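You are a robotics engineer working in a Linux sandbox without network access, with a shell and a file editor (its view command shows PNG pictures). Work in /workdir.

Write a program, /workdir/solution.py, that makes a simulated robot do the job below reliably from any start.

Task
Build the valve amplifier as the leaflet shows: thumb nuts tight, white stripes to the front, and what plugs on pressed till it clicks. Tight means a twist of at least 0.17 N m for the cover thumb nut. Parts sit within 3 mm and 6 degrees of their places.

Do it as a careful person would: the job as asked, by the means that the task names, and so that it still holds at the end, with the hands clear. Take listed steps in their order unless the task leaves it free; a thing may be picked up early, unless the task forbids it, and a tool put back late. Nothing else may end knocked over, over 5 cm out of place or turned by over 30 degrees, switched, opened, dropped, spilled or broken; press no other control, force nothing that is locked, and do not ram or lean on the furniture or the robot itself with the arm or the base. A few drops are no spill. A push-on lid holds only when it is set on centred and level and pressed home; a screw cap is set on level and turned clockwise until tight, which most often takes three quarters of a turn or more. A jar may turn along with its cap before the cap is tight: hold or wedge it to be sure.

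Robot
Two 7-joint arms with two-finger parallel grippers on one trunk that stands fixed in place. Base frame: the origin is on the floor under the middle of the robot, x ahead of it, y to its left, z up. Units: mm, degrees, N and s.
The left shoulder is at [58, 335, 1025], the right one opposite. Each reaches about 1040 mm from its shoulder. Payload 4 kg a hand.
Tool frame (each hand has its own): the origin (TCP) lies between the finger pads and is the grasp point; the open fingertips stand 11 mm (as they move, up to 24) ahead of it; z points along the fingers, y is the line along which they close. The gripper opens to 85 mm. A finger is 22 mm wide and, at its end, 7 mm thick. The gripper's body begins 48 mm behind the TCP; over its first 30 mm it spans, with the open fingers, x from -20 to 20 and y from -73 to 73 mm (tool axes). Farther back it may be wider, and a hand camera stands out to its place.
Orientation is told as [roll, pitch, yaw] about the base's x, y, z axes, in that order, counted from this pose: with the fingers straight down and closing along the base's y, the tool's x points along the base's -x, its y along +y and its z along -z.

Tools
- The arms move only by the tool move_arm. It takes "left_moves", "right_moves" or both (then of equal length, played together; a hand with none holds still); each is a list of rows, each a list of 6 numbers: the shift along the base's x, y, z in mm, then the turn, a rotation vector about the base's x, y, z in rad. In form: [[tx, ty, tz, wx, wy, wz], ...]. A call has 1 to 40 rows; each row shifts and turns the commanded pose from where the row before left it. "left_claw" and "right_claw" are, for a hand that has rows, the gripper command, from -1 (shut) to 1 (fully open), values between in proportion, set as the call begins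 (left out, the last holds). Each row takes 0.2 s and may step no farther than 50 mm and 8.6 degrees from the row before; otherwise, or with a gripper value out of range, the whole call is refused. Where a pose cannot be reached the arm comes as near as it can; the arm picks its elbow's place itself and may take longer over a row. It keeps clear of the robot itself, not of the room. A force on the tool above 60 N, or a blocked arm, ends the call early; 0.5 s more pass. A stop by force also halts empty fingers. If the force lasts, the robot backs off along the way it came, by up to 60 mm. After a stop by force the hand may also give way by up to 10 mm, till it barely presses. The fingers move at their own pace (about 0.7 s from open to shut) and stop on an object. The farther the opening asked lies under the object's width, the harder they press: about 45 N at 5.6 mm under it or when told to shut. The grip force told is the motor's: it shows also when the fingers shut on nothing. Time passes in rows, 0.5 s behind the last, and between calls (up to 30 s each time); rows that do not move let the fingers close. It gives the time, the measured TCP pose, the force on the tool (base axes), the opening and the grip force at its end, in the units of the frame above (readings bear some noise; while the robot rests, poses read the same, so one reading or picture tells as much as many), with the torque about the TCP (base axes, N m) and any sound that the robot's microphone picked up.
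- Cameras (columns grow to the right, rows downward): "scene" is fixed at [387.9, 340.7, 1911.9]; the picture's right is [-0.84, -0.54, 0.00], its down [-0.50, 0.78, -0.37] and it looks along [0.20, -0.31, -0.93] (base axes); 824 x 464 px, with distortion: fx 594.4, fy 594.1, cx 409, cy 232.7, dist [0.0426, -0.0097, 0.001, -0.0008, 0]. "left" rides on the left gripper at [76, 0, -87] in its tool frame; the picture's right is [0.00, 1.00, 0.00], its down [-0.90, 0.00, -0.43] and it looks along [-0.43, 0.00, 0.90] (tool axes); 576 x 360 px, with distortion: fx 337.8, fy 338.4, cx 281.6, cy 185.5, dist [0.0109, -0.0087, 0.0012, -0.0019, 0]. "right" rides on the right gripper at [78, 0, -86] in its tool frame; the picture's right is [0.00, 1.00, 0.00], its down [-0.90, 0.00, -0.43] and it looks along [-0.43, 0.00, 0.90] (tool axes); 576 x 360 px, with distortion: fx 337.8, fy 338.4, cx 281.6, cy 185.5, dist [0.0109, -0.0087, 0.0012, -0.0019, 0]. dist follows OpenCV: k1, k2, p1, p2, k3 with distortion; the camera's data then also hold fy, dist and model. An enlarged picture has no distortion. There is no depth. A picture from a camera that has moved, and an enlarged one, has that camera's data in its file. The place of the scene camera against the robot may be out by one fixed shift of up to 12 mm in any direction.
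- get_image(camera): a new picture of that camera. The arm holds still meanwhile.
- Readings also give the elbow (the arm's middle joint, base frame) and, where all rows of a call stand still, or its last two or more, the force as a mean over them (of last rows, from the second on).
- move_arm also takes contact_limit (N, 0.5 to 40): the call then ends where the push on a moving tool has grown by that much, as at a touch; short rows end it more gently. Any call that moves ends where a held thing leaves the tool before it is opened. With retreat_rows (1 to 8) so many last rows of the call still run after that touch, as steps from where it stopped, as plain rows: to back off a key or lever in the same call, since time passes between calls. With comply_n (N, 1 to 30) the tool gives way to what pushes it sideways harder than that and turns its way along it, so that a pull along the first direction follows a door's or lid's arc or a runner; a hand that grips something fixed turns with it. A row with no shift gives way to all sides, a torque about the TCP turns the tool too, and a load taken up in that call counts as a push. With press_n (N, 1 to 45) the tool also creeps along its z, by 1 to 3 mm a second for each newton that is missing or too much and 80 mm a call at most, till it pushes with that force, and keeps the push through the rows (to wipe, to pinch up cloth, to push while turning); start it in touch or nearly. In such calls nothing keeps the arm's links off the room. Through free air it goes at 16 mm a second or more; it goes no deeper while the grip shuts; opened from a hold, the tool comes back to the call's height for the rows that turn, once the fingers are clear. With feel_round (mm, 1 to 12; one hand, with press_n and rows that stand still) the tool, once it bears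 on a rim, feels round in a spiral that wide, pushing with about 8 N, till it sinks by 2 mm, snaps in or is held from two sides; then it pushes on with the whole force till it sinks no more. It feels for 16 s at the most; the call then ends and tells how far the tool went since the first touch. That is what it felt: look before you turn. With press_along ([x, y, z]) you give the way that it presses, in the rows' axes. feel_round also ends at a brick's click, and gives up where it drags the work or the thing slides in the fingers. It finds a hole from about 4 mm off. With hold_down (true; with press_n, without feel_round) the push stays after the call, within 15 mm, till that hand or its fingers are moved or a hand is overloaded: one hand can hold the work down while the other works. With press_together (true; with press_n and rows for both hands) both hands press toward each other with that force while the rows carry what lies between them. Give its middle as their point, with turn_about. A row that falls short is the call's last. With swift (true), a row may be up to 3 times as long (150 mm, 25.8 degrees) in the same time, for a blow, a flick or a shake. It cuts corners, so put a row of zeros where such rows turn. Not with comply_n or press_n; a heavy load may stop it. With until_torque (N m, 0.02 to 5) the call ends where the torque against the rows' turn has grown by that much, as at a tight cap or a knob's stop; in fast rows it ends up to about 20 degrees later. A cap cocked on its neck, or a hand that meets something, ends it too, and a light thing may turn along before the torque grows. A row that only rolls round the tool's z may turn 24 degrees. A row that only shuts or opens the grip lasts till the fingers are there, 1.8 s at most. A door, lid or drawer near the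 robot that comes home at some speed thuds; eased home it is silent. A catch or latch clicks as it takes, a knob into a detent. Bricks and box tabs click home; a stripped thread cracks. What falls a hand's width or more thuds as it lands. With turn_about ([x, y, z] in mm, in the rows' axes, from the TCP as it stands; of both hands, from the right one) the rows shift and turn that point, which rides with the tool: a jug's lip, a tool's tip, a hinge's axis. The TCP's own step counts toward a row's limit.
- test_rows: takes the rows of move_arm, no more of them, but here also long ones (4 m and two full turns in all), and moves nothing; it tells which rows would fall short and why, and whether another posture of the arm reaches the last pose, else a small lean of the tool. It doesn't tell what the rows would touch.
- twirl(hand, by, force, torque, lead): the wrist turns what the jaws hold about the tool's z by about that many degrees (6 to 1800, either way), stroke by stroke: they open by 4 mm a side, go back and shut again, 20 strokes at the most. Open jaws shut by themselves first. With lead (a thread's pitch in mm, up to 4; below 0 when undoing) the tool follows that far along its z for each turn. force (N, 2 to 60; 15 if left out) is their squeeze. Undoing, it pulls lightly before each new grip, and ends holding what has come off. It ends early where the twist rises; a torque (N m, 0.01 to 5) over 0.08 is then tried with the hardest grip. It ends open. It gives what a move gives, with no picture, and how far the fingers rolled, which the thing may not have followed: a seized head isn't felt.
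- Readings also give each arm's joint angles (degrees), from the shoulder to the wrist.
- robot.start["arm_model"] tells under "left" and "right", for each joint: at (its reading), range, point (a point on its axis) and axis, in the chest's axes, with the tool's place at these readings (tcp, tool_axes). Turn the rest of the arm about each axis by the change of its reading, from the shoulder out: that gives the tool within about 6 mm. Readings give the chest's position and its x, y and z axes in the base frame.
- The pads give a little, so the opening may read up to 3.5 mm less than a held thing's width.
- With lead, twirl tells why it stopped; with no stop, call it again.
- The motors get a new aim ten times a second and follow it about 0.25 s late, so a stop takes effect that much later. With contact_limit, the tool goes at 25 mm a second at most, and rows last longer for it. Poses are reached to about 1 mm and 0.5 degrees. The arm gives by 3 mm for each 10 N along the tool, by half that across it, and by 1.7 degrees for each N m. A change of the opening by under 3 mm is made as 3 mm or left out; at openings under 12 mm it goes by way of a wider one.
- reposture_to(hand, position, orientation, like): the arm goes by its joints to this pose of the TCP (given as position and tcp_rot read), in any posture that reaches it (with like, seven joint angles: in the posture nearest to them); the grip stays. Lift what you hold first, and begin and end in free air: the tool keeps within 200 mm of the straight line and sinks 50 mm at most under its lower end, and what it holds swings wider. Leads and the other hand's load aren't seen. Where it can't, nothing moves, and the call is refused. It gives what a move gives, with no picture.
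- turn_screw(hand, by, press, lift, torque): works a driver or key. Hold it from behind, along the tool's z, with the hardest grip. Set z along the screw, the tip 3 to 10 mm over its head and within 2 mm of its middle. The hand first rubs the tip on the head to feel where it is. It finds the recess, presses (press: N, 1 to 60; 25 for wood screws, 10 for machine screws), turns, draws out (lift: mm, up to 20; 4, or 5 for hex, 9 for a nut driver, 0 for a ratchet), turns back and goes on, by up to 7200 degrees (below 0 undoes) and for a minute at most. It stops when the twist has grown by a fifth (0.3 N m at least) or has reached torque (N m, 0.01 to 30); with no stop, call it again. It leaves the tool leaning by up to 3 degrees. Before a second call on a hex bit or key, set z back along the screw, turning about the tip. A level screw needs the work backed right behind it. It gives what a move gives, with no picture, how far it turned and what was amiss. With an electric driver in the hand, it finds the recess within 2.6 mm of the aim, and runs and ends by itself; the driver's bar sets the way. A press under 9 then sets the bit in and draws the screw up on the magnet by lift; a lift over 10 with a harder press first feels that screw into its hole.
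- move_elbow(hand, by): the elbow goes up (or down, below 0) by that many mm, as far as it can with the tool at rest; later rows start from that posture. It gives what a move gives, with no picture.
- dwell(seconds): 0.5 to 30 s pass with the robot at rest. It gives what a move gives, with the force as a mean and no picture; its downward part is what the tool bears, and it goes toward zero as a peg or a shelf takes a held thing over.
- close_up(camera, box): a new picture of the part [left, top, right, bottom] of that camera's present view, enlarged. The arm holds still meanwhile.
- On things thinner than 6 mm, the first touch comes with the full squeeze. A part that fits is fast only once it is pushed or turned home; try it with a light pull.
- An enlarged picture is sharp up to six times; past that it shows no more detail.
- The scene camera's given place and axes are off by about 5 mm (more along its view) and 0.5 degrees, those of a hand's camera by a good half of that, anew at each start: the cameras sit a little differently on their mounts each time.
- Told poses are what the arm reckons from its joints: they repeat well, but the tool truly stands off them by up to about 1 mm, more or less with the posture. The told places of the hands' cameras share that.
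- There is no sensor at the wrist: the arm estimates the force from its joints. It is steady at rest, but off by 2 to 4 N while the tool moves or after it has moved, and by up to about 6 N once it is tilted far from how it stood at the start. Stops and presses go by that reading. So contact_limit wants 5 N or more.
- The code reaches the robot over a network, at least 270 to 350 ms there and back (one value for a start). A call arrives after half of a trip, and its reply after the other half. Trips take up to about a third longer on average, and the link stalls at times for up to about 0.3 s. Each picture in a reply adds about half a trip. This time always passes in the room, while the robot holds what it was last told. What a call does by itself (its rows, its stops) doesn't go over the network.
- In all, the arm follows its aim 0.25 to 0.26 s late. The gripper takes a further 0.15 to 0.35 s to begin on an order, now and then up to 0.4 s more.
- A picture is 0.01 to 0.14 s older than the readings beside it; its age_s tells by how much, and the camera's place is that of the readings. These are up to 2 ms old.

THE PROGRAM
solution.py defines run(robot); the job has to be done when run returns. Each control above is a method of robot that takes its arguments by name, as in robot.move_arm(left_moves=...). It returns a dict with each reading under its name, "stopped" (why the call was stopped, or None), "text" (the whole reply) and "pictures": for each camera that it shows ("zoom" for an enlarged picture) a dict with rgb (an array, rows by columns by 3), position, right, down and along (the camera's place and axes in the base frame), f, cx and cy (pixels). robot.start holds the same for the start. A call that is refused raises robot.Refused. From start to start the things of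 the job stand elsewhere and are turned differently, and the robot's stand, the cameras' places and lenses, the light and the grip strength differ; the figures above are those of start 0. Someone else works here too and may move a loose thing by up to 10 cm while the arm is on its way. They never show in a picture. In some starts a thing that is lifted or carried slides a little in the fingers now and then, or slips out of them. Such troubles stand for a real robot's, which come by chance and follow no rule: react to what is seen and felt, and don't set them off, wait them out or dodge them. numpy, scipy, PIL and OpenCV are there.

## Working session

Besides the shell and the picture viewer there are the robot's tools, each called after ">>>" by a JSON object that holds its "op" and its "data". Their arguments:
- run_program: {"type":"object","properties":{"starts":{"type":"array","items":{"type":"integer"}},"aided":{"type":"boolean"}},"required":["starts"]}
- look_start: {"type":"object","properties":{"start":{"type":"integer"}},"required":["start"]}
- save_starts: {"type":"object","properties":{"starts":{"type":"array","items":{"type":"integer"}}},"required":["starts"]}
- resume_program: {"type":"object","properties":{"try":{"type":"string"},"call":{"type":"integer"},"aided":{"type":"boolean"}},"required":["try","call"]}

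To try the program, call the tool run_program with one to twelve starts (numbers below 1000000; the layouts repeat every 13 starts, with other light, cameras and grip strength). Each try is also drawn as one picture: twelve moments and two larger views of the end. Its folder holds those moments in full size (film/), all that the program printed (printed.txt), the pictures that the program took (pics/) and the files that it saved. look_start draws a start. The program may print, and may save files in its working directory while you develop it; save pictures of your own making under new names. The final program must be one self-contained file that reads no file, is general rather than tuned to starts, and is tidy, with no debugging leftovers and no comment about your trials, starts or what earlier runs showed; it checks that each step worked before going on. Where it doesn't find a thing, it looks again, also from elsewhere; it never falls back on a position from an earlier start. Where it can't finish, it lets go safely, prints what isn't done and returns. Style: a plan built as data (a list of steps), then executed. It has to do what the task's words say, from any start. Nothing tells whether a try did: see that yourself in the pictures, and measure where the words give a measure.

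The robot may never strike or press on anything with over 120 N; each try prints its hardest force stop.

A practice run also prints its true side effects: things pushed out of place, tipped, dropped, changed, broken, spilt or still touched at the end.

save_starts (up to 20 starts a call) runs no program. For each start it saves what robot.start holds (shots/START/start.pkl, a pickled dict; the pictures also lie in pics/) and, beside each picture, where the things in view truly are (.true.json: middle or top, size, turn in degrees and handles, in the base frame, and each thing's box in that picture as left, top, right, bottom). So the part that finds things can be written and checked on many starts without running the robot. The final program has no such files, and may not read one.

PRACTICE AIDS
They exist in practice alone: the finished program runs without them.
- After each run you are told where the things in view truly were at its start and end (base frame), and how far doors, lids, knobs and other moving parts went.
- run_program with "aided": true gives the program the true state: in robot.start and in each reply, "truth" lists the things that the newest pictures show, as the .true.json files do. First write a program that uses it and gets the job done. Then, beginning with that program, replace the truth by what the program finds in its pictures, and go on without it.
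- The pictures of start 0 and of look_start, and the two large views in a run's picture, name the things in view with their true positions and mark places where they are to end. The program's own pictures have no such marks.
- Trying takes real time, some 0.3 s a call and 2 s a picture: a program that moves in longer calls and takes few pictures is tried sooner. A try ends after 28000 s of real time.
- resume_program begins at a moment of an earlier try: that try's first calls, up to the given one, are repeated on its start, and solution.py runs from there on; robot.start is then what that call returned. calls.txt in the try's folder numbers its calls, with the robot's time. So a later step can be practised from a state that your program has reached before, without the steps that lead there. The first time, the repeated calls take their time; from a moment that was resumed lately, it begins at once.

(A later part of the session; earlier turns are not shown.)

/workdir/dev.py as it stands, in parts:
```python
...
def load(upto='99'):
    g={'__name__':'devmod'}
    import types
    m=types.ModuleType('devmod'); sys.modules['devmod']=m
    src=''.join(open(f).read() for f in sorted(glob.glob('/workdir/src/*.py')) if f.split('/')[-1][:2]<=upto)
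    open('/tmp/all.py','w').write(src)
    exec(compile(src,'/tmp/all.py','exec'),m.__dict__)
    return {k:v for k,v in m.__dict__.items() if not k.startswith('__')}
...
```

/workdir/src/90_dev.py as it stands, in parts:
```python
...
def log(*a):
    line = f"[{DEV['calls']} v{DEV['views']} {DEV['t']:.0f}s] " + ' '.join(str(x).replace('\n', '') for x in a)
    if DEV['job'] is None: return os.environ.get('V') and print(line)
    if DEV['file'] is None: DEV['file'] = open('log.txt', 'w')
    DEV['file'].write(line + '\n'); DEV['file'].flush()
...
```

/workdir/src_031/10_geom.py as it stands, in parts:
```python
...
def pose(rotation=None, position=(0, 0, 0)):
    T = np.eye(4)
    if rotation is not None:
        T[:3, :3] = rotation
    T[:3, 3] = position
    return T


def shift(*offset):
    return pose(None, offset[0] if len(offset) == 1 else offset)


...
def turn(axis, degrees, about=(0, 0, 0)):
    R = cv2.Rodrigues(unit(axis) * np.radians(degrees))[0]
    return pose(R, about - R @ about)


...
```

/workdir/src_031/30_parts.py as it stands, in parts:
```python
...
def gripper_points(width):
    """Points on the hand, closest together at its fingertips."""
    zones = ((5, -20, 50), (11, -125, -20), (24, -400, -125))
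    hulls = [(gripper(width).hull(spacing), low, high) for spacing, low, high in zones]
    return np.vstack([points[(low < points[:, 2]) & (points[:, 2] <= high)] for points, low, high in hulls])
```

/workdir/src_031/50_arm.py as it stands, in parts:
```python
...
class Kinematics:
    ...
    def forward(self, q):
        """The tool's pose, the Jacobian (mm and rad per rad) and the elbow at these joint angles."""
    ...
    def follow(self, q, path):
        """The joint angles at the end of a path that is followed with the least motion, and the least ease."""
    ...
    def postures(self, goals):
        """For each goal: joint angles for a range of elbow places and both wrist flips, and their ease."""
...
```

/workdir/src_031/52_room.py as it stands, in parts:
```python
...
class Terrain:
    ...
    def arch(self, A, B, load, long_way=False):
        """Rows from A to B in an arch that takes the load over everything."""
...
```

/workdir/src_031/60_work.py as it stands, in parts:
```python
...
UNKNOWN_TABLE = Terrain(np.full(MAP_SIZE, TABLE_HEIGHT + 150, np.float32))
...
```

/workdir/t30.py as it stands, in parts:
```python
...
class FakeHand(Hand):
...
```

```bash
cd /workdir && cat src/50_arm.py src/52_room.py src/90_dev.py; sed -n 1,157p src/30_parts.py
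```

```text
# ---------------------------------------------------------------------------
# The arms' kinematics
# ---------------------------------------------------------------------------

FINGERS_DOWN = np.diag([-1.0, 1.0, -1.0])


def tool_pose(position, yaw=0.0, tilt=0.0):
    """Fingers down, then tilted so that the wrist comes over to the camera's side, then turned."""
    return shift(position) @ turn(Z, yaw) @ turn(Y, -tilt) @ pose(FINGERS_DOWN)


def swing(a, b):
    """The rotation vector of the shortest turn from one direction to another."""
    axis = np.cross(a, b)
    return unit(axis) * np.arctan2(np.linalg.norm(axis), a @ b)


def blend(A, B, long_way=False, step=45.0, step_angle=8.2):
    """Evenly spaced poses from A (left out) to B: the z axis swings over while the tool rolls about it."""
    over = swing(A[:3, 2], B[:3, 2])
    roll = np.radians(heading((cv2.Rodrigues(over)[0] @ A[:3, :3]).T @ B[:3, 0]))
    roll -= np.copysign(2 * np.pi, roll) * long_way
    degrees = np.degrees(np.hypot(np.linalg.norm(over), roll))
    count = max(1, int(np.ceil(max(distance(A, B) / step, degrees / step_angle))))
    return [pose(cv2.Rodrigues(s * over)[0] @ A[:3, :3] @ cv2.Rodrigues(s * roll * Z)[0],
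                 A[:3, 3] + s * (B[:3, 3] - A[:3, 3])) for s in np.arange(1, count + 1) / count]


def euler_zyz(R):
    """Both sets of z-y-z angles (degrees) of these rotations, along a new first axis."""
    a = np.stack([np.arctan2(R[..., 1, 2], R[..., 0, 2]), np.arccos(np.clip(R[..., 2, 2], -1, 1)),
                  np.arctan2(R[..., 2, 1], -R[..., 2, 0])], -1)
    return np.degrees(np.stack([a, a * [1, -1, 1] + [np.pi, 0, np.pi]]))


class Kinematics:
    """A seven-joint arm: ball shoulder, elbow, ball wrist."""

    def __init__(self, model, chest):
        self.points, self.axes = apply(chest, model["point"]), np.array(model["axis"]) @ chest[:3, :3].T
        self.tool = chest @ pose(np.transpose(model["tool_axes"]), model["tcp"])
        for i in reversed(range(7)):  # undo the joints, which leaves the arm stretched upward
            back = turn(self.axes[i], -model["at"][i], self.points[i])
            self.points[i + 1:] = apply(back, self.points[i + 1:])
            self.axes[i + 1:] = self.axes[i + 1:] @ back[:3, :3].T
            self.tool = back @ self.tool
        self.signs = np.sign(self.axes.sum(1))
        self.limits = np.array(model["range"], float)
        self.shoulder = self.points[1]
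        self.upper, self.fore, self.hand = np.diff([*self.points[[1, 3, 5], 2], self.tool[2, 3]])

    def forward(self, q):
        """The tool's pose, the Jacobian (mm and rad per rad) and the elbow at these joint angles."""
        T, points, axes = np.eye(4), np.zeros((7, 3)), np.zeros((7, 3))
        for i in range(7):
            points[i], axes[i] = apply(T, self.points[i]), T[:3, :3] @ self.axes[i]
            T = T @ turn(self.axes[i], q[i], self.points[i])
        T = T @ self.tool
        return T, np.vstack([np.cross(axes, T[:3, 3] - points).T, axes.T]), points[3]

    def ease(self, q, elbow):
        """How far (degrees) a posture is from joint stops, a straight elbow or wrist, and the table."""
        stops = np.minimum(q - self.limits[:, 0], self.limits[:, 1] - q).min(-1)
        return np.minimum.reduce([stops, q[..., 3] - 12, np.abs(q[..., 5]) - 4, (elbow[..., 2] - 1020) / 5])

    def follow(self, q, path):
        """The joint angles at the end of a path that is followed with the least motion, and the least ease."""
        q, least = np.array(q, float), np.inf
        weights = np.r_[1, 1, 1, 300, 300, 300]
        for goal in path:
            for _ in range(6):
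                T, J, elbow = self.forward(q)
                error = weights * np.r_[goal[:3, 3] - T[:3, 3], rotvec(goal[:3, :3] @ T[:3, :3].T)]
                if np.linalg.norm(error) < 1.5:
                    break
                J = J * weights[:, None]
                q += np.degrees(J.T @ np.linalg.solve(J @ J.T + 100 * np.eye(6), error))
            else:
                return q, -90.0
            least = min(least, self.ease(q, elbow))
        return q, least

    def postures(self, goals):
        """For each goal: joint angles for a range of elbow places and both wrist flips, and their ease."""
        goals = np.asarray(goals)
        to_wrist = goals[:, :3, 3] - self.hand * goals[:, :3, 2] - self.shoulder
        span = np.linalg.norm(to_wrist, axis=1)[:, None, None]
        line = unit(to_wrist)[:, None]
        side = unit(np.cross(Z, line))
        swivel = np.radians(np.arange(-84, 85, 12))[:, None]
        out = np.cross(line, side) * np.cos(swivel) + side * np.sin(swivel)
        cosine = np.clip((span ** 2 + self.upper ** 2 - self.fore ** 2) / (2 * span * self.upper), -1, 1)
        upper = line * cosine + out * np.sqrt(1 - cosine ** 2)
        fore = unit(to_wrist[:, None] - self.upper * upper)
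        hinge = np.cross(out, line)
        frame = [np.stack([np.cross(hinge, link), hinge, link], -1) for link in (upper, fore)]
        bend = np.degrees(np.arccos(np.clip(np.sum(upper * fore, -1), -1, 1)))[..., None]
        wrist = euler_zyz(frame[1].swapaxes(-1, -2) @ (goals[:, :3, :3] @ self.tool[:3, :3].T)[:, None])
        trunk = np.concatenate([euler_zyz(frame[0])[0], bend], -1)
        q = wrap(np.concatenate([np.stack([trunk, trunk]), wrist], -1) * self.signs)
        return q, self.ease(q, np.stack([self.shoulder + self.upper * upper] * 2))


# ---------------------------------------------------------------------------
# Free room: a height map of what stands on the table, and paths over it
# ---------------------------------------------------------------------------

CELL = 2.0
MAP_CORNER = np.array([300.0, -760.0])
MAP_SIZE = np.array([400, 760])
MAP_PLACES = MAP_CORNER + CELL * np.stack(np.indices(MAP_SIZE), -1)


def cells(points):
    index = np.clip(np.rint((points[..., :2] - MAP_CORNER) / CELL), 0, MAP_SIZE - 1).astype(np.intp)
    return index[..., 0], index[..., 1]


def disc(radius):
    reach = int(radius / CELL)
    return (np.hypot(*(np.indices((2 * reach + 1,) * 2) - reach)) <= radius / CELL).astype(np.uint8)


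class Terrain:
    def __init__(self, ground, bodies=(), clearance=8):
        self.ground, self.clearance, self.maps = ground, clearance, {}
        self.things = np.zeros(MAP_SIZE, np.float32)
        for body in bodies:
            points = apply(body.pose, body.shape.skin(1.3)[0])
            np.maximum.at(self.things, cells(points), points[:, 2].astype(np.float32))

    def grown(self, margin):
        if margin not in self.maps:
            self.maps[margin] = np.maximum(cv2.dilate(self.things, disc(margin)) + 0.6 * margin, self.ground + 1)
        return self.maps[margin]

    def depth(self, points, margin):
        """How far each point reaches into the ground, or into the margin around things."""
        return np.maximum(self.grown(margin)[cells(points)] - points[..., 2], 0)

    def headroom(self, poses, load):
        """How far each pose has to rise to take the load well over everything."""
        return self.depth(carried(poses, load) - self.clearance * Z, 12).max(1)

    def arch(self, A, B, load, long_way=False):
        """Rows from A to B in an arch that takes the load over everything."""
        line = np.array([A, *blend(A, B, long_way, step=8, step_angle=2.5)])
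        floor = line[:, 2, 3] + self.headroom(line, load)
        floor[1:-1] = np.maximum(floor[1:-1], ndimage.maximum_filter1d(floor * (floor > line[:, 2, 3]), 5)[1:-1])
        line[:, 2, 3] = upper_hull(floor)
        corners = [[A, line[0]], line, [line[-1], B]]
        return [T for leg in corners if len(leg) > 2 or distance(*leg) > 1 or leg is line for T in thin_out(leg)]


def upper_hull(heights):
    """The lowest curve over these heights that has no dip."""
    index = np.arange(len(heights))
    corners = [0]
    while corners[-1] < index[-1]:
        last = corners[-1]
        corners.append(last + 1 + int(np.argmax((heights[last + 1:] - heights[last]) / (index[last + 1:] - last))))
    return np.interp(index, corners, heights[corners])


def thin_out(line):
    """As few rows as follow this dense line of poses."""
    dense = [line[0]] + [T for A, B in zip(line, line[1:]) for T in blend(A, B, step=8, step_angle=1.4)]
    rows, last = [], dense[0]
    for here, after in zip(dense[1:], dense[2:]):
        if distance(last, after) > 47 or angle_between(last, after) > 8.4:
            rows.append(last := here)
    return rows + [dense[-1]]


# DEV ONLY
import os, pickle, time, traceback
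np.set_printoptions(precision=1, suppress=True, linewidth=400)
DEV = dict(job=None, calls=0, views=0, t=0.0, cpu=time.process_time(), file=None, only=None, t0=time.time(), limit=7000)
def log(*a):
    line = f"[{DEV['calls']} v{DEV['views']} {DEV['t']:.0f}s] " + ' '.join(str(x).replace('\n', '') for x in a)
    if DEV['job'] is None: return os.environ.get('V') and print(line)
    if DEV['file'] is None: DEV['file'] = open('log.txt', 'w')
    DEV['file'].write(line + '\n'); DEV['file'].flush()
def note(link, name, arguments, reply):
    DEV['calls'] += 1; DEV['t'] = reply.get('time', DEV['t'])
    if time.time() - DEV['t0'] > DEV['limit']: log('OUT OF TIME'); raise SystemExit
    if 'truth' in reply: DEV['truth'] = reply['truth']
    heard = [l for l in reply['text'].splitlines() if l.startswith('heard')]
    if reply.get('stopped') or heard or name == 'reposture_to' or 'press_n' in arguments:
        n = 'left' if 'left_moves' in arguments or arguments.get('hand') == 'left' else 'right'
        extra = [l for l in reply['text'].splitlines() if not l.startswith(('left', 'right', 'time', 'chest', 'truth', 'heard', 'stop'))]
        log('  call', name, {k: v for k, v in arguments.items() if 'moves' not in k and k not in ('like', 'position', 'orientation')}, str(reply.get('stopped'))[:110], heard, reply.get(n + '_force'), reply.get(n + '_width'), str(extra)[:200])
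def moved(h, poses, reply, options):
    extra = [l for l in reply['text'].splitlines() if not l.startswith(('left_', 'right_', 'time', 'chest', 'truth', 'heard', 'stop', 'left joints', 'right joints'))]
    log('    mv', h.name[0], len(poses) - 1, {k[-5:]: round(v, 2) if isinstance(v, float) else v for k, v in options.items()}, 'at', h.pose[:3, 3], 'err', h.pose[:3, 3] - poses[-1][:3, 3], round(angle_between(h.pose, poses[-1]), 1),
        'F', h.reading('force'), 'Mz', h.reading('wrist_torque')[2], 'w', h.width, 'q', h.joints.round().astype(int), str(extra)[:200] if extra else '')
def freeze(job):
    S = job.scene
    tup = lambda t: (t.kind.name, t.pose, t.mounted, t.read)
    return dict(widths=[h.width for h in job.hands], hands=[(h.told_mount, h.mount, h.balance, h.aim, h.parked) for h in job.hands], chassis=S and S.chassis.pose, things=S and [tup(t) for t in S.things],
                load=job.load and (tup(job.load.thing), job.load.grasp, job.load.width))
def keep(hand, view):
    DEV['views'] += 1
    job = DEV['job']
    if job is None: return
    os.makedirs('v', exist_ok=True)
    pickle.dump(dict(call=DEV['calls'], hand=hand.name, jpg=cv2.imencode('.webp', np.clip(view.rgb, 0, 255).astype('u1'), [cv2.IMWRITE_WEBP_QUALITY, 96])[1], told=view.told, pose=view.pose, f=view.f, centre=view.centre,
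                     tool=view.hands[0].pose, width=view.width, truth=DEV.get('truth'), **freeze(job)), open(f"v/{DEV['views']}.pkl", 'wb'))
def checkpoint(job, plan):
    log('== done; next:', plan[0].name if plan else None, 'cpu', round(time.process_time() - DEV['cpu']), 'real', round(time.time() - DEV['t0']))
    S = job.scene
    if not os.path.exists('scene.pkl'):
        pickle.dump(({k: v for k, v in S.__dict__.items() if isinstance(v, np.ndarray)}, S.mat.shape.boxes, S.mat.pose, S.table.shape.boxes, S.table.pose), open('scene.pkl', 'wb'))
    pickle.dump(dict(left=len(plan), **freeze(job)), open(f"cp{DEV['calls']}.pkl", 'wb'))
def thaw(folder, state):
    S = Scene.__new__(Scene); arrays, mb, mp, tb, tp = pickle.load(open(folder + '/scene.pkl', 'rb')); S.__dict__.update(arrays)
    S.mat, S.table, S.chassis = Body(Shape(boxes=mb), mp), Body(Shape(boxes=tb), tp), Body(CHASSIS, state['chassis'])
    S.__dict__.setdefault('vacant', (S.off_mat < 190) & ~S.foreign & (S.leeway > 30))
    S.things = [Thing(KINDS[n].shape.plain, T, KINDS[n], m, read) for n, T, m, read in state['things']]
    return S
def begin(job, plan):
    DEV['job'] = job
    import builtins
    plain = builtins.print
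    globals()['print'] = lambda *a: (log('PRINT', *a), plain(*a) if not str(a[0]).startswith('done') else None)
    cfg = CFG
    if cfg.get('resume') and job.link.robot.start['time'] > 1:
        folder, call = cfg['resume']; state = pickle.load(open(f'{folder}/cp{call}.pkl', 'rb'))
        job.scene = thaw(folder, state); job.planner = Planner(job.scene, job.hands); DEV['calls'] += call
        for h, x in zip(job.hands, state['hands']): h.told_mount, h.mount, h.balance, h.aim, h.parked = x
        plan = plan[len(plan) - state['left']:]
    if cfg.get('only'): plan = [s for s in plan if s.name.startswith('find') or any(k in s.name for k in cfg['only'])]
    DEV['limit'] = cfg.get('limit', 7000)
    for s in plan: s.tries = min(s.tries, cfg.get('tries', 99))
    if cfg.get('steps'): plan = plan[:cfg['steps']]
    return plan


# ---------------------------------------------------------------------------
# The kit. Each part has its origin in the face that it sits on, z up and its stripe toward -y.
# The chassis has its origin in the middle of its plate, and its front toward -y.
# ---------------------------------------------------------------------------

TABLE_HEIGHT = 750.0  # about; the chassis tells it more closely
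PLATE_HEIGHT = 50.0
MAT_THICKNESS = 11.0
MAT_DEPTH = 330.0
SOCKET_HEIGHT = 12.0
RING_HEIGHT = 15.0
STUD_TOP = 61.0

FILTER_SOCKETS = [(-52, 62), (52, 62)]
RECTIFIER_SOCKETS = [(0, -12)]
POWER_SOCKETS = [(-122, -12), (-61, -12), (61, -12), (122, -12)]
DRIVER_SOCKETS = [(-122, -74), (122, -74)]
SOCKETS = FILTER_SOCKETS + RECTIFIER_SOCKETS + POWER_SOCKETS + DRIVER_SOCKETS
STUDS = [(-118, 62), (118, 62)]
FUSE_HOLDER = (0, 62)
SHAFTS = [(-58, -72), (0, -72), (58, -72)]

CHASSIS = Shape(
    lathes=[(c, (16.5, 0, "china side", 16.5, 12, "china", 10.3, 12, "groove", 0, 12)) for c in SOCKETS]
    + [(FUSE_HOLDER, (8.6, 0, "black", 8.6, 22.5, "iron", 4.7, 22.5, "hole", 0, 22.5))]
    + [(c, (3, 43.5, "steel", 3, 60, "steel", 2, STUD_TOP, "steel", 0, STUD_TOP)) for c in STUDS]
    + [(c, (5.7, 0, "steel", 5.7, 2, "steel", 2.9, 2, "steel", 2.9, 15.5, "steel", 2, 16.5, "steel", 0, 16.5))
       for c in SHAFTS],
    boxes=[((-149.7, -104.7, -PLATE_HEIGHT), (149.7, 104.7, 0), "wall", "plate"),
           ((149.7, -106, -PLATE_HEIGHT), (162, 106, 0.3), "cheek", "cheek"),
           ((-162, -106, -PLATE_HEIGHT), (-149.7, 106, 0.3), "cheek", "cheek")]
    + [((x - 22.5, y - 22.5, 0), (x + 22.5, y + 22.5, 43.5), "iron", "iron") for x, y in STUDS],
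    marks=[((x - 1, y - 15.7, 12), (x + 1, y - 11.7, 12.05), "mark") for x, y in SOCKETS])


def octal_base(paint):
    return 0, -12, paint, 4, -12, paint, 4, -9.5, "pins", 9.5, -9.5, "pins", 9.5, 0, paint, 15.3, 0, paint, 15.3, 20


def valve(paint, radius, height):
    dome = [value for angle in np.radians([0, 20, 40, 60, 78])
            for value in (radius * np.cos(angle), height - 13 + 13 * np.sin(angle), "mirror")]
    profile = (*octal_base(paint), "glass", min(radius, 14), 20, "glass", radius, 30, "glass", *dome, 0, height)
    return Shape([((0, 0), profile)], marks=[((-2, -15.4, 1), (2, -15.3, 19.5), "stripe")])


RECTIFIER, POWER_VALVE, DRIVER = valve("black", 18.1, 91.3), valve("brown", 14.4, 77.3), valve("red", 13.4, 57.3)
CAPACITOR = Shape([((0, 0), (*octal_base("black"), "blue", 14.9, 20.2, "blue", 14.9, 57,
                             "blue", 13.3, 59, "blue", 11.5, 59, "lid", 0, 59))],
                  marks=[((-2, -15.4, 1), (2, -15.3, 55), "stripe")])
COVER = Shape([((0, 0), (4.5, 49.05, "hole", 0, 49.05))], [((-28.1, -28.1, 0), (28.1, 28.1, 49), "green", "green top")])
NUT = Shape([((0, 0), (0, 0, "hole", 3, 0, "brass", 7, 0, "brass side", 7, 5, "brass", 12.4, 5, "brass side",
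                       12.4, 14, "brass", 3, 14, "hole", 0, 14))])
FUSE = Shape([((0, 0), (0, -20, "steel", 3.2, -20, "steel", 3.2, 0, "orange", 9, 0, "orange", 9, 13,
                        "orange", 8, 14, "orange", 0, 14))])
KNOB = Shape([((0, 0), (0, 0, "hole", 4, 0, "black", 13, 0, "black", 13, 17.8, "gloss", 12, 18.8, "gloss", 0, 18.8))],
             marks=[((-1.1, -13.1, 1.2), (1.1, -13, 17.8), "stripe"), ((-1.1, -12, 18.8), (1.1, -1.5, 18.85), "stripe")])
RING = Shape([((0, 0), (18, 0, "wood", 18, RING_HEIGHT, "wood top", 11, RING_HEIGHT, "bore", 11, 0, "mat", 0, 0))])
FUSE_STAND = Shape([((0, 0), (11.8, 0, "wood", 11.8, 21, "wood top", 4.5, 21, "hole", 0, 21))])


@dataclass(eq=False)
class Kind:
    """A kind of thing: its shape, how it comes to rest, and how it goes onto the chassis."""
    name: str
    shape: Shape
    count: int
    radius: float = 0.0  # of the drum on which it lies on its side
    seats: tuple = ()  # its poses on the chassis
    entry: float = 0.0  # how high over its seat it stands if it misses
    gate: float = 0.0  # once it is lower than this, it has gone in
    home: float = 0.0  # how high over its seat it then comes to rest, till it is made fast
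    period: int = 15  # the least turn after which it looks the same, as far as the planner cares
    plug: bool = False  # stands upright only in a ring
    clicks: bool = True

    @property
    def striped(self):
        return bool(self.shape.marks)

    @property
    def least_gain(self):
        return 1.5 * self.shape.radius ** 2

    def standing(self, yaw=0.0):
        return turn(Z, yaw) @ shift(0, 0, RING_HEIGHT if self.plug else FUSE_STAND.high[2] * (self.shape is FUSE))

    def lying(self, yaw):
        return shift(0, 0, self.radius) @ turn(Z, yaw) @ turn(Y, 90) @ shift(-self.shape.middle[2] * Z)

    def rests(self):
        """Its poses on level ground, with its middle over the origin."""
        if self.shape is COVER:
            return [self.standing(yaw) for yaw in range(0, 90, 15)]
        on_its_head = [shift(self.shape.high[2] * Z) @ turn(Y, 180)] * (self.shape in (FUSE, NUT))
        return [self.standing(), *on_its_head, *(self.lying(yaw) for yaw in range(0, 360, 15) if self.radius)]


def seats(places, height):
    return tuple(shift(x, y, height) for x, y in places)


def plug_kind(name, shape, radius, sockets):
    return Kind(name, shape, len(sockets), radius, seats(sockets, SOCKET_HEIGHT), 12, 6.5, 2.5, period=360, plug=True)


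KINDS = {kind.name: kind for kind in (
    Kind("cover", COVER, 2, 28.1, seats(STUDS, 0), entry=44, gate=3, period=90, clicks=False),
    Kind("thumb nut", NUT, 2, 12.2, seats(STUDS, 49), entry=12, gate=9, home=6, clicks=False),
    Kind("fuse carrier", FUSE, 1, 9, seats([FUSE_HOLDER], 22.5), entry=20, gate=16, home=2.5),
    plug_kind("capacitor", CAPACITOR, 15.1, FILTER_SOCKETS),
    plug_kind("rectifier", RECTIFIER, 17.5, RECTIFIER_SOCKETS),
    plug_kind("power valve", POWER_VALVE, 15, POWER_SOCKETS),
    plug_kind("driver valve", DRIVER, 15, DRIVER_SOCKETS),
    Kind("knob", KNOB, 3, 13, seats(SHAFTS, 3), entry=13.5, gate=9, home=1.7, period=360),
    Kind("ring", RING, 9), Kind("fuse stand", FUSE_STAND, 1))}


def fingertip(width):
    """How far the fingertips stand ahead of the TCP at this opening."""
    return np.sqrt(57.15 ** 2 - (width / 2 - 5.7) ** 2) - 32.6


def pad_edges(width):
    """The light edges of the finger pads, as the hand's camera sees them, against the dark of the fingers."""
    half, tip = width / 2, fingertip(width)
    return Shape(boxes=[((10, -200, -200), (10.7, 200, 200), "rubber", "rubber")],
                 marks=[((10.7, y, tip - 38), (10.75, y + 5.1, tip - 4.1), "pad") for y in (half + 1.7, -half - 6.8)])


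@functools.lru_cache(maxsize=None)
def gripper(width):
    """The hand and its wrist in the tool frame, at an opening in whole mm."""
    half, tip, shut = width / 2, fingertip(width), 1 - width / 85
    knuckle = np.array([half + 7, tip - 45])
    corner = np.array([half + 25, tip - 51])
    links = [((12.7, -77.6), knuckle, 19.5, 5), (knuckle, corner, 13.5, 2),
             (corner, (62 - 4 * shut, 26 * shut - 90), 13.5, 4), ((62 - 4 * shut, 26 * shut - 90), (40, -85), 8, 2)]
    side = [((-11, half, tip - 38), (11, half + 7, tip)), ((-7.5, half + 7, tip - 45), (7.5, half + 13, tip - 6))]
    for start, end, depth, count in links:
        side += [((-depth, y - 6, z - 6), (depth, y + 6, z + 6)) for y, z in np.linspace(start, end, count + 1)]
    boxes = side + [((low[0], -high[1], low[2]), (high[0], -low[1], high[2])) for low, high in side]
    boxes += [((-15, -20, -62), (15, 20, -49)), ((-15, -33, -74), (15, 33, -62)), ((-20, -43, -100), (20, 43, -74)),
              ((-53, -17, -121), (-28, 17, -83)), ((67, -13, -116), (99, 13, -83)), ((38, -6, -126), (70, 6, -103)),
              ((30, -49, -170), (79, 49, -136))]
    barrel = (0, -370, "finger", 62, -370, "finger", 62, -255, "finger", 38, -255, "finger", 38, -98, "finger", 0, -98)
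    return Shape([((0, 0), barrel)], [(low, high, "finger", "finger") for low, high in boxes])


@functools.lru_cache(maxsize=None)
def gripper_points(width):
    """Points on the hand, closest together at its fingertips."""
    zones = ((5, -20, 50), (11, -125, -20), (24, -400, -125))
    hulls = [(gripper(width).hull(spacing), low, high) for spacing, low, high in zones]
    return np.vstack([points[(low < points[:, 2]) & (points[:, 2] <= high)] for points, low, high in hulls])
```

```bash
cd /workdir && grep -c "reposture_to" runs/0[23]*/log.txt | grep -v ":0" ; grep -h "reposture_to" runs/031_start172/calls.txt | cut -c1-330 | head -8; echo; grep -h "reposture_to" runs/031_start171/calls.txt | cut -c1-330 | head -12; grep "refused" runs/0[23]*/log.txt | cut -d: -f1 | uniq -c
```

```text
runs/020_start143/log.txt:2
runs/020_start147/log.txt:2
runs/020_start149/log.txt:1
runs/021_start145/log.txt:2
runs/021_start147/log.txt:7
runs/021_start149/log.txt:2
runs/022_start151/log.txt:1
runs/022_start153/log.txt:1
runs/024_start152/log.txt:2
runs/025_start152/log.txt:2
runs/026_start152/log.txt:1
runs/027_start150/log.txt:2
runs/027_start164/log.txt:10
runs/027_start166/log.txt:2
runs/027_start167/log.txt:3
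runs/027_start168/log.txt:3
runs/030_start166/log.txt:3
runs/031_start169/log.txt:1
runs/031_start170/log.txt:1
runs/031_start171/log.txt:13
runs/031_start172/log.txt:15
runs/031_start173/log.txt:3
runs/031_start174/log.txt:1
runs/031_start177/log.txt:2
3 16.4 s reposture_to
280 627.0 s reposture_to
417 926.7 s reposture_to
460 1023.5 s reposture_to

260 622.1 s reposture_to
281 657.3 s reposture_to
303 713.0 s reposture_to
716 1566.2 s reposture_to
800 1735.6 s reposture_to
      1 runs/020_start149/log.txt
      1 runs/021_start147/log.txt
      1 runs/022_start153/log.txt
      8 runs/031_start171/log.txt
     11 runs/031_start172/log.txt
```

```bash
cd /workdir && grep -E "plan |PRINT|== done" runs/031_start172/log.txt | cut -c1-170 | awk '/driver/ || f {f=1; print}' | head -50; cat t30.py; cat both.sh
```

```text
[645 v183 1332s] == done; next: put on driver valve 1 cpu 182 real 2638
[645 v183 1332s] plan driver valve [574.4 245.6 797.9] 0 right 2.6 margin 9.0 w 27 tilts 20 20 to [626.1 152.1 822. ] 0 True
[672 v193 1373s] PRINT done: put on driver valve 1
[672 v193 1373s] == done; next: put on driver valve 2 cpu 188 real 2714
[672 v193 1373s] plan driver valve [654.8 315.4 797.9] 0 left 11.8 margin 9.0 w 27 tilts 0 0 to [574.8 385.2 775.3] 0 False
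[690 v199 1414s] plan driver valve [574.5 385.1 797.9] 0 left 25.6 margin 9.0 w 27 tilts 10 10 to [625.7 -92.1 822.3] 0 True
[692 v200 1424s] plan driver valve [574.7 384.6 798. ] 0 left 25.6 margin 9.0 w 27 tilts 10 10 to [625.7 -92.1 822.3] 0 True
[700 v202 1438s] PRINT   reposture_to was refused: it found no way there; nothing moved
[712 v206 1457s] plan driver valve [574.5 385.4 797.9] 0 left 25.5 margin 9.0 w 27 tilts 10 10 to [625.7 -92.1 822.3] 0 True
[714 v207 1460s] plan driver valve [574.4 385.  797.9] 0 left 25.6 margin 9.0 w 27 tilts 10 10 to [625.7 -92.1 822.3] 0 True
[723 v209 1475s] PRINT   reposture_to was refused: it found no way there; nothing moved
[738 v215 1496s] plan driver valve [574.4 385.4 797.9] 0 left 25.5 margin 9.0 w 27 tilts 10 10 to [625.7 -92.1 822.3] 0 True
[740 v216 1500s] plan driver valve [574.5 384.6 798. ] 0 left 25.6 margin 9.0 w 27 tilts 10 10 to [625.7 -92.1 822.3] 0 True
[749 v218 1514s] PRINT   reposture_to was refused: it found no way there; nothing moved
[761 v222 1534s] plan driver valve [574.1 385.4 797.9] 0 left 25.5 margin 9.0 w 27 tilts 10 10 to [625.7 -92.1 822.3] 0 True
[763 v223 1537s] plan driver valve [574.4 385.  798. ] 0 left 25.6 margin 9.0 w 27 tilts 10 10 to [625.7 -92.1 822.3] 0 True
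[772 v225 1552s] PRINT   reposture_to was refused: it found no way there; nothing moved
[784 v229 1570s] plan driver valve [574.5 385.4 797.9] 0 left 25.5 margin 9.0 w 27 tilts 10 10 to [625.7 -92.1 822.3] 0 True
[786 v230 1574s] plan driver valve [574.5 385.3 797.9] 0 left 25.6 margin 9.0 w 27 tilts 10 10 to [625.7 -92.1 822.3] 0 True
[794 v232 1587s] PRINT   reposture_to was refused: it found no way there; nothing moved
[806 v236 1606s] plan driver valve [574.1 385.1 797.9] 0 left 25.5 margin 9.0 w 27 tilts 10 10 to [625.7 -92.1 822.3] 0 True
[808 v237 1609s] plan driver valve [574.5 385.7 798. ] 0 left 25.6 margin 9.0 w 27 tilts 10 10 to [625.7 -92.1 822.3] 0 True
[816 v239 1623s] PRINT   reposture_to was refused: it found no way there; nothing moved
[828 v243 1642s] plan driver valve [574.5 385.5 797.9] 0 left 25.5 margin 9.0 w 27 tilts 10 10 to [625.7 -92.1 822.3] 0 True
[830 v244 1645s] plan driver valve [574.4 385.2 798. ] 0 left 25.6 margin 9.0 w 27 tilts 10 10 to [625.7 -92.1 822.3] 0 True
[839 v246 1659s] PRINT   reposture_to was refused: it found no way there; nothing moved
[854 v252 1681s] plan driver valve [574.6 385.4 797.9] 0 left 25.5 margin 9.0 w 27 tilts 10 10 to [625.7 -92.1 822.3] 0 True
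[856 v253 1684s] plan driver valve [574.5 385.1 797.9] 0 left 25.6 margin 9.0 w 27 tilts 10 10 to [625.7 -92.1 822.3] 0 True
[865 v255 1699s] PRINT   reposture_to was refused: it found no way there; nothing moved
[877 v259 1718s] plan driver valve [574.5 385.4 797.9] 0 left 25.5 margin 9.0 w 27 tilts 10 10 to [625.7 -92.1 822.3] 0 True
[879 v260 1721s] plan driver valve [574.3 385.1 797.9] 0 left 25.6 margin 9.0 w 27 tilts 10 10 to [625.7 -92.1 822.3] 0 True
[887 v262 1735s] PRINT   reposture_to was refused: it found no way there; nothing moved
[902 v268 1757s] plan driver valve [574.4 385.3 797.9] 0 left 25.5 margin 9.0 w 27 tilts 10 10 to [625.7 -92.1 822.3] 0 True
[904 v269 1760s] plan driver valve [574.7 385.5 797.9] 0 left 25.6 margin 9.0 w 27 tilts 10 10 to [625.7 -92.1 822.3] 0 True
[912 v271 1774s] PRINT   reposture_to was refused: it found no way there; nothing moved
[924 v275 1793s] plan driver valve [574.4 385.3 797.9] 0 left 25.5 margin 9.0 w 27 tilts 10 10 to [625.7 -92.1 822.3] 0 True
[926 v276 1796s] plan driver valve [574.6 384.9 798.1] 0 left 25.6 margin 9.0 w 27 tilts 10 10 to [625.7 -92.1 822.3] 0 True
[935 v278 1812s] PRINT   reposture_to was refused: it found no way there; nothing moved
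[935 v278 1812s] PRINT FAILED put on driver valve 2
[947 v282 1830s] plan knob [ 594.6 -184.1  770.4] 0 right 5.7 margin 9.0 w 26 tilts 10 10 to [627.6  87.9 813.3] 0 True
[951 v283 1848s] plan knob [ 594.3 -184.1  769.9] 0 right 5.2 margin 9.0 w 26 tilts 10 10 to [627.6  87.9 813.3] 0 True
[976 v290 1886s] PRINT done: put on knob 1
[976 v290 1886s] == done; next: put on knob 2 cpu 262 real 3484
[976 v290 1886s] plan knob [ 621.5 -242.5  769.8] 0 right 2.0 margin 9.0 w 26 tilts 10 10 to [627.9  29.6 813.3] 0 True
[978 v291 1891s] plan knob [ 621.3 -242.1  769.9] 0 right 4.2 margin 9.0 w 26 tilts 10 10 to [627.9  29.6 813.3] 0 True
[1001 v298 1928s] PRINT done: put on knob 2
[1001 v298 1928s] == done; next: put on knob 3 cpu 266 real 3549
[1001 v298 1928s] plan knob [ 802.1 -357.7  767.5] 1 right 3.0 margin 9.0 w 26 tilts 10 10 to [628.  -27.6 813.5] 0 True
[1003 v299 1933s] plan knob [ 800.5 -354.9  770.2] 0 right 14.7 margin 9.0 w 26 tilts 10 10 to [628.  -27.6 813.5] 0 True
[1028 v306 1978s] PRINT done: put on knob 3
from t18 import *
class FakeHand(Hand):
    def __init__(s,name,start):
        s.name=name; s.side=1 if name=='left' else -1
        s.arm=Kinematics(start['arm_model'][name],pose(np.transpose(start["chest axes"]), start["chest position"]))
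        s.aim=tool_pose((390,420*s.side,1170),-50*s.side,45); s.parked=False; s.mishaps=[]; s.mount=shift(77,0,-87)
        q,e=s.arm.postures([s.aim]); q=q.reshape(-1,7); e=e.ravel()-abs(q[:,6])/3; s.q=q[e.argmax()]
    @property
    def joints(s): return s.q
def scene(L):
    f=f'data/scene{L}.pkl'
    import os
    if not os.path.exists(f):
        VV,V,ch,tr=aligned(L); S=Scene([Evidence(v) for v in V],ch)
        pickle.dump({k:v for k,v in S.__dict__.items() if isinstance(v,np.ndarray)},open(f,'wb'))
    S=Scene.__new__(Scene); S.__dict__.update(pickle.load(open(f,'rb')))
    F=pickle.load(open(f'data/found{L}.pkl','rb')); S.chassis=Body(CHASSIS,F[-1][1])
    S.things=[Thing(KINDS[m].shape.plain,T,KINDS[m]) for m,T in F[:-1]]
    return S
def tl(T): return f"{np.degrees(np.arccos(min(1,-T[2,2]))):.0f}"
if __name__=='__main__':
  st=pickle.load(open('shots/1/start.pkl','rb')); H=[FakeHand(n,st) for n in ('left','right')]
  t=time.time(); print({k.name:len(holds_of(k).poses) for k in KINDS.values() if k.seats},time.time()-t)
  for L in map(int,sys.argv[1:]):
    S=scene(L); P=Planner(S,H); rng=np.random.default_rng(L); out=[]; t0=time.time()
    for t in S.things:
        if t.upright and t.kind.period==360:
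            t.stripe_seen=True; t.pose=t.pose@turn(Z,(rng.uniform(-40,40) if t.kind.plug else rng.uniform(0,360))-90-heading(t.pose[:3,0]))
    for k in KINDS.values():
        for seat in k.seats:
            place=Place(S.chassis.pose@seat,S.chassis,k.entry,k.gate,k.home,k.clicks)
            for _ in range(6):
                c=sorted([t for t in S.things if t.kind is k and not t.mounted],key=lambda t:not t.upright)
                for t in c:
                    m=P.next_move(t,place)
                    if m.cost<np.inf and m.margin>2: break
                    m2=P.clearing_move(t)
                    if m2.cost<np.inf: m=m2; t=m.thing; out.append('CLEAR'); break
                    if m.cost<np.inf: break
                else: out.append(f'**{k.name} FAIL at {t.middle.round()}**'); t.mounted=True; t.pose=place.pose; break
                (m.cost>18 or m.margin<5) and out.append(f"{t.kind.name[:3]}{'' if m.place is place else '>'+str(m.goal[:2,3].round())+('L' if lean(m.goal)>45 else '')}:{m.hand.name[0]}{m.cost:.0f}({tl(t.pose@m.grasp)}/{tl(m.goal@m.grasp)} m{m.margin:.0f})")
                t.pose=m.goal; t.stripe_seen=t.upright and t.kind.striped; t.detours+=1
                if m.place is place: t.mounted=True; break
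    print(L,round(time.time()-t0),' '.join(out),flush=True)
#!/bin/bash
export OMP_NUM_THREADS=1; cd /workdir
python3 $1 0 1 2 3 4 5 6 > /tmp/a.txt 2>&1 & python3 $1 7 8 9 10 11 12 > /tmp/b.txt 2>&1; wait; cat /tmp/a.txt /tmp/b.txt
```

```bash
cd /workdir && python3 - <<'E'
import pickle
st=pickle.load(open('shots/1/start.pkl','rb'))
for n in ('left','right'): print(n, st['arm_model'][n]['range'], st['arm_model'][n]['at'])
E
grep -E "mv l|reposture" runs/031_start172/log.txt | sed -E 's/^\[([0-9]+) v[0-9]+ [0-9]+s\].* at (\[[^]]*\]).* q (\[[^]]*\]).*/\1 \2 \3/' | awk '{ if (NR%6==0 || /reposture/) print }' | cut -c1-150 | head -60
```

```text
left [[-175.0, 175.0], [-126.0, 126.0], [-175.0, 175.0], [2.0, 145.0], [-175.0, 175.0], [-117.0, 117.0], [-175.0, 175.0]] [3.56, 19.48, -33.48, 83.42, 10.77, 80.3, 142.7]
right [[-175.0, 175.0], [-126.0, 126.0], [-175.0, 175.0], [2.0, 145.0], [-175.0, 175.0], [-117.0, 117.0], [-175.0, 175.0]] [-11.59, 15.52, -46.42, 77.62, 11.2, 91.52, 146.47]
[3 v0 16s]   call reposture_to {'hand': 'left'} None [] [-1.3, -2.1, 0.2] 85.1 []
65 [ 656.4 -185.6  819.7] [  36   67   -8   38   -1   56 -156]
73 [691.9 -66.  957.6] [  24   54  -10   40   -2   68 -148]
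82 [ 681.7 -245.4  810. ] [ 34  72 -31  38  37  45 -12]
92 [750.6 144.7 920.1] [ 18  46 -10  69  36  47 -60]
100 [761.2 152.4 890. ] [ -6  69 -52  35  28  77  62]
106 [759.6 144.1 890.2] [ 37  70  65  33 -39  84 -63]
112 [761.2 152.2 890.3] [ -6  69 -52  34  28  78  62]
118 [759.2 144.3 890.6] [ 37  70  64  33 -38  84 -64]
124 [761.4 152.2 889.5] [ -6  69 -53  34  29  78  62]
130 [759.5 144.4 890.8] [ 37  70  64  33 -38  84 -64]
136 [761.3 152.4 890.4] [ -6  69 -54  34  30  78  62]
142 [759.1 144.6 890.7] [ 37  70  63  32 -37  84 -64]
148 [761.3 152.4 890.3] [ -6  69 -54  34  30  78  62]
154 [758.9 143.9 891.4] [ 37  70  62  32 -36  84 -64]
160 [761.2 152.3 890.1] [ -7  69 -55  35  31  78  61]
166 [757.7 145.8 889.5] [ 38  58  44  55 -24  60 -35]
172 [757.7 146.3 930.2] [ 41  59  58  53 -37  67 -26]
[280 v79 627s]   call reposture_to {'hand': 'right'} None [] [-2.1, -2.0, -1.7] 60.5 []
414 [730.4 240.6 837.9] [170 -65 121  66  74  75  88]
[417 v102 927s]   call reposture_to {'hand': 'left'} None [] [-2.8, -2.6, 1.5] 29.1 []
424 [755.8  80.4 901. ] [ 22  56  -6  47  20  63 133]
430 [755.2  81.1 920.5] [ 22  54  -7  47  21  64 133]
[460 v117 1024s]   call reposture_to {'hand': 'right'} None [] [-1.5, -2.3, 0.4] 59.9 []
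466 [576.5 390.1 874.2] [ -5  47  21  73 -30  78 -36]
475 [755.8 -19.7 899.8] [  43   66   63   42  -64   72 -155]
485 [756.3 -18.5 884.3] [  44   66   61   49  -64   66 -150]
494 [732.  386.5 825.2] [  14   64   56   60  -60   74 -108]
506 [686.5  33.3 874.4] [  41   62   54   53  -55   78 -119]
512 [685.6  32.1 946.9] [  39   57   54   45  -52   85 -123]
522 [655.3 245.1 841.6] [  32   59   55   68  -47   75 -110]
532 [688.1 151.7 868. ] [ 32  61  49  51 -42  82 -86]
541 [733.8 317.8 883.8] [ 10  61  44  46 -48  84 -83]
552 [686.   94.9 882.3] [  36   56   48   60  -50   73 -112]
558 [686.3  94.5 932.6] [  35   53   48   55  -47   79 -116]
568 [576.2 320.9 864.1] [-18  45 -16  79  -8  65 -63]
580 [686.  -23.  891.6] [  18   55   -9   52  -12   61 -123]
587 [605.7 -82.3 981.9] [  59   49   18   54   21   70 -148]
596 [652.  389.4 864.9] [ -19   43   -7   82  -18   48 -103]
608 [684.6 -86.4 892.6] [  27   56   -5   50   -8   56 -146]
614 [684.2 -86.7 932.8] [  27   53   -4   49   -9   58 -146]
676 [654.9 314.8 864.9] [ 157  -56  130   69   42   73 -121]
687 [575.  386.2 834.9] [ 141  -52  127   90   42   60 -118]
695 [571.8 384.5 863.6] [131 -76  82 101  83  90 122]
[700 v202 1438s] PRINT   reposture_to was refused: it found no way there; nothing moved
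702 [ 420.1  384.2 1093.8] [112 -49  58 100  50 101 125]
712 [571.2 384.6 864.6] [129 -70  88 103  80  81 123]
721 [572.8 384.9 820. ] [130 -74  92 103  83  79 122]
[723 v209 1475s] PRINT   reposture_to was refused: it found no way there; nothing moved
729 [570.1 384.6 835.6] [129 -72  91 105  83  79 122]
739 [502.4 389.7 992.4] [115 -58  69 112  70  83 124]
748 [572.1 384.4 842.1] [130 -71  91 102  80  80 123]
[749 v218 1514s] PRINT   reposture_to was refused: it found no way there; nothing moved
758 [571.4 385.3 836. ] [129 -71  91 105  82  78 121]
766 [571.8 384.3 865.8] [130 -69  89 101  77  81 124]
[772 v225 1552s] PRINT   reposture_to was refused: it found no way there; nothing moved
783 [570.9 384.8 819.8] [129 -72  93 106  84  76 120]
792 [571.9 384.7 820.1] [130 -72  94 103  81  77 122]
[794 v232 1587s] PRINT   reposture_to was refused: it found no way there; nothing moved
800 [570.5 385.1 835.3] [129 -70  93 104  81  76 123]
```

```bash
cd /workdir && cat > t86.py <<'E'
import re,glob,sys
import numpy as np
for f in sorted(glob.glob('runs/027*/log.txt')+glob.glob('runs/031*/log.txt')):
    last={}; out=[]
    for line in open(f):
        m=re.match(r'\[(\d+) .* mv ([lr]) .* at \[([^]]*)\].* q \[([^]]*)\]',line)
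        if not m:
            if 'call reposture' in line: out.append('R'+line.split("'hand': '")[1][0]+line[1:line.index(' ')])
            continue
        p=np.array(m[3].split(),float); q=np.array(m[4].split(),int); h=m[2]
        neg=q[1]<-25
        if h in last and neg and not last[h][2]: out.append(f"\n   {m[1]}{h} {last[h][0].round().astype(int)}{last[h][1][:3]}->{p.round().astype(int)}{q[:3]}")
        last[h]=(p,q,neg)
    print(f, ' '.join(out))
E
python3 t86.py | cut -c1-200 | head -90
```

```text
runs/027_start149/log.txt 
   616l [ 538 -119  995][65 32 10]->[ 391  418 1170][ 52 -28  75]
runs/027_start150/log.txt Rl391 Rl575
runs/027_start164/log.txt 
   118l [554 -83 926][58 58 54]->[ 390  421 1170][ 58 -35  71] Rl198 Rr260 Rl286 Rl290 Rr312 Rr437 Rr468 Rr475 
   490r [ 391 -419 1170][ 84   0 141]->[ 524 -190  820][164 -50 128] 
   498r [ 465 -220  994][122 -20 100]->[ 546 -228  818][154 -61 111] 
   519r [ 390 -422 1171][ 61   0 119]->[ 522 -214  816][120 -88 105] Rr540 Rr1109
runs/027_start165/log.txt 
runs/027_start166/log.txt 
   225l [ 559 -114  927][54 61 49]->[ 390  420 1170][ 57 -34  71] 
   280r [414 332 928][90 63 29]->[ 555 -379 1153][ 87 -33  62] Rr281 Rl298
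runs/027_start167/log.txt Rr289 Rl480 Rr529
runs/027_start168/log.txt Rl273 Rl323 Rl328
runs/031_start169/log.txt 
   477l [ 434 -160  950][98 39 44]->[ 539  347 1138][ 93 -40  61] Rl478
runs/031_start170/log.txt 
   395l [608 -73 974][83 46 54]->[ 390  420 1170][ 64 -44  64] Rl440 
   648l [ 501 -141  946][82 41 27]->[ 390  421 1170][ 74 -56  54]
runs/031_start171/log.txt Rr260 Rr281 Rl303 
   415r [580 196 924][76 54 31]->[ 389 -419 1170][ 61 -41  66] 
   597l [524  56 960][82 33 45]->[ 390  420 1170][ 72 -55  55] 
   628r [419 194 924][94 47 30]->[ 390 -420 1172][ 80 -62  47] 
   666l [ 393  303 1105][ 96  -1 112]->[653 343 879][144 -53 135] 
   693l [ 365  304 1104][ 96  -6 105]->[656 204 878][161 -60 131] Rl716 Rr800
runs/031_start172/log.txt Rl3 Rr280 
   408r [582 244 925][76 59 30]->[ 388 -420 1169][ 65 -47  62] 
   409l [ 390  421 1170][ 43 -12  85]->[730 242 874][170 -63 120] Rl417 
   459r [430 358 930][90 63 37]->[ 549 -351 1146][ 91 -38  62] Rr460 
   622l [530 -96 990][69 34 12]->[ 389  419 1170][ 60 -39  68]
runs/031_start173/log.txt Rl3 Rr262 
   416l [628  -9 990][62 49 47]->[ 390  420 1170][ 59 -37  69] Rr520
runs/031_start174/log.txt 
   300r [590 221 927][66 60  8]->[ 390 -420 1170][ 55 -33  72] Rr614
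runs/031_start177/log.txt 
   118l [555 -82 927][56 57 50]->[ 390  420 1171][ 56 -33  72] 
   195r [ 389 -421 1169][38 -7 86]->[ 631 -252  817][168 -53 147] Rl209 Rr377
```

```bash
cd /workdir && cat > t87.py <<'E'
from t30 import *
st=pickle.load(open('shots/1/start.pkl','rb')); H=[FakeHand(n,st) for n in ('left','right')]
h=H[0]; A=h.arm
print(A.upper,A.fore,A.hand,A.signs,A.shoulder)
q=np.array([111,-49,59,103,51,98,125.]); T=A.forward(q)[0]; print(T)
qp=np.array([130,-73,93,103,83,78,122.]); P=A.forward(qp)[0]
def dev(q0,q1):
    ps=np.array([A.forward(q0+(q1-q0)*s)[0][:3,3] for s in np.linspace(0,1,21)])
    d=ps[-1]-ps[0]; s=np.clip((ps-ps[0])@d/max(d@d,1e-6),0,1)
    return np.linalg.norm(ps-ps[0]-s[:,None]*d,axis=1).max().round(), (min(ps[0,2],ps[-1,2])-ps[:,2].min()).round()
ter=UNKNOWN_TABLE; load=gripper_points(27)
for yaw in (-60,-30,0,30,60):
    G=shift(625,-92,900)@turn(Z,yaw)@pose(P[:3,:3])
    po,e=A.postures([G]); h.retreat=np.array([380,380,1300])
    after=pose(G[:3,:3],h.retreat+230*G[:3,2])
    like,le=A.follow(po.reshape(-1,7)[e.argmax()],ter.arch(G,after,load))
    print(yaw,e.max().round(),po.reshape(-1,7)[e.argmax()].round(),like.round(),dev(q,like), A.follow(q,ter.arch(T,G,load)))
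E
python3 t87.py
```

```text
420.71599067972534 314.35951744332215 309.4999703127987 [-1.  1.  1.  1.  1.  1.  1.] [  60.    335.38 1024.8 ]
[[  -0.98   -0.09    0.18  421.09]
 [  -0.08    1.      0.03  385.58]
 [  -0.18    0.01   -0.98 1077.62]
 [   0.      0.      0.      1.  ]]
-60 33.0 [  17.   66.  -66.   45. -123.  -81.   -3.] [ -71.   43. -111.  100. -143.  -87.   14.] (np.float64(529.0), np.float64(9.0)) (array([193.01, -72.82,  94.77,  48.38,  75.42,  87.57, 173.37]), np.float64(-19.505601959170036))
-30 34.0 [ 57.  66.  66.  46. 122. -81.  10.] [ 76.  13. 104. 103. 158. -74.  58.] (np.float64(355.0), np.float64(0.0)) (array([195.66, -69.95, 102.34,  48.78,  73.56,  86.25, 141.99]), np.float64(-22.069483210834164))
0 28.0 [ 52.  62.  40.  40. -29.  78. 147.] [ 50.  -2.  59. 104.   1.  67. 183.] (np.float64(57.0), np.float64(0.0)) (array([201.01, -68.64, 110.27,  42.79,  70.57,  88.66, 114.55]), np.float64(-27.629348487255186))
30 13.0 [ 50.  68.  51.  25. -37.  90. 115.] [ 72.  -4.  76. 103.  10.  69. 147.] (np.float64(35.0), np.float64(0.0)) (array([208.2 , -70.01, 117.94,  29.59,  66.83,  94.58,  91.77]), np.float64(-35.73421094724989))
60 -12.0 [ 41.  76.  84.   0. -74. 107.  76.] [ 33.  73.  82. -19. -78. 113.  66.] (np.float64(367.0), np.float64(0.0)) (array([211.95, -68.61, 123.42,  21.43,  61.13, 102.65,  66.83]), -90.0)
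```

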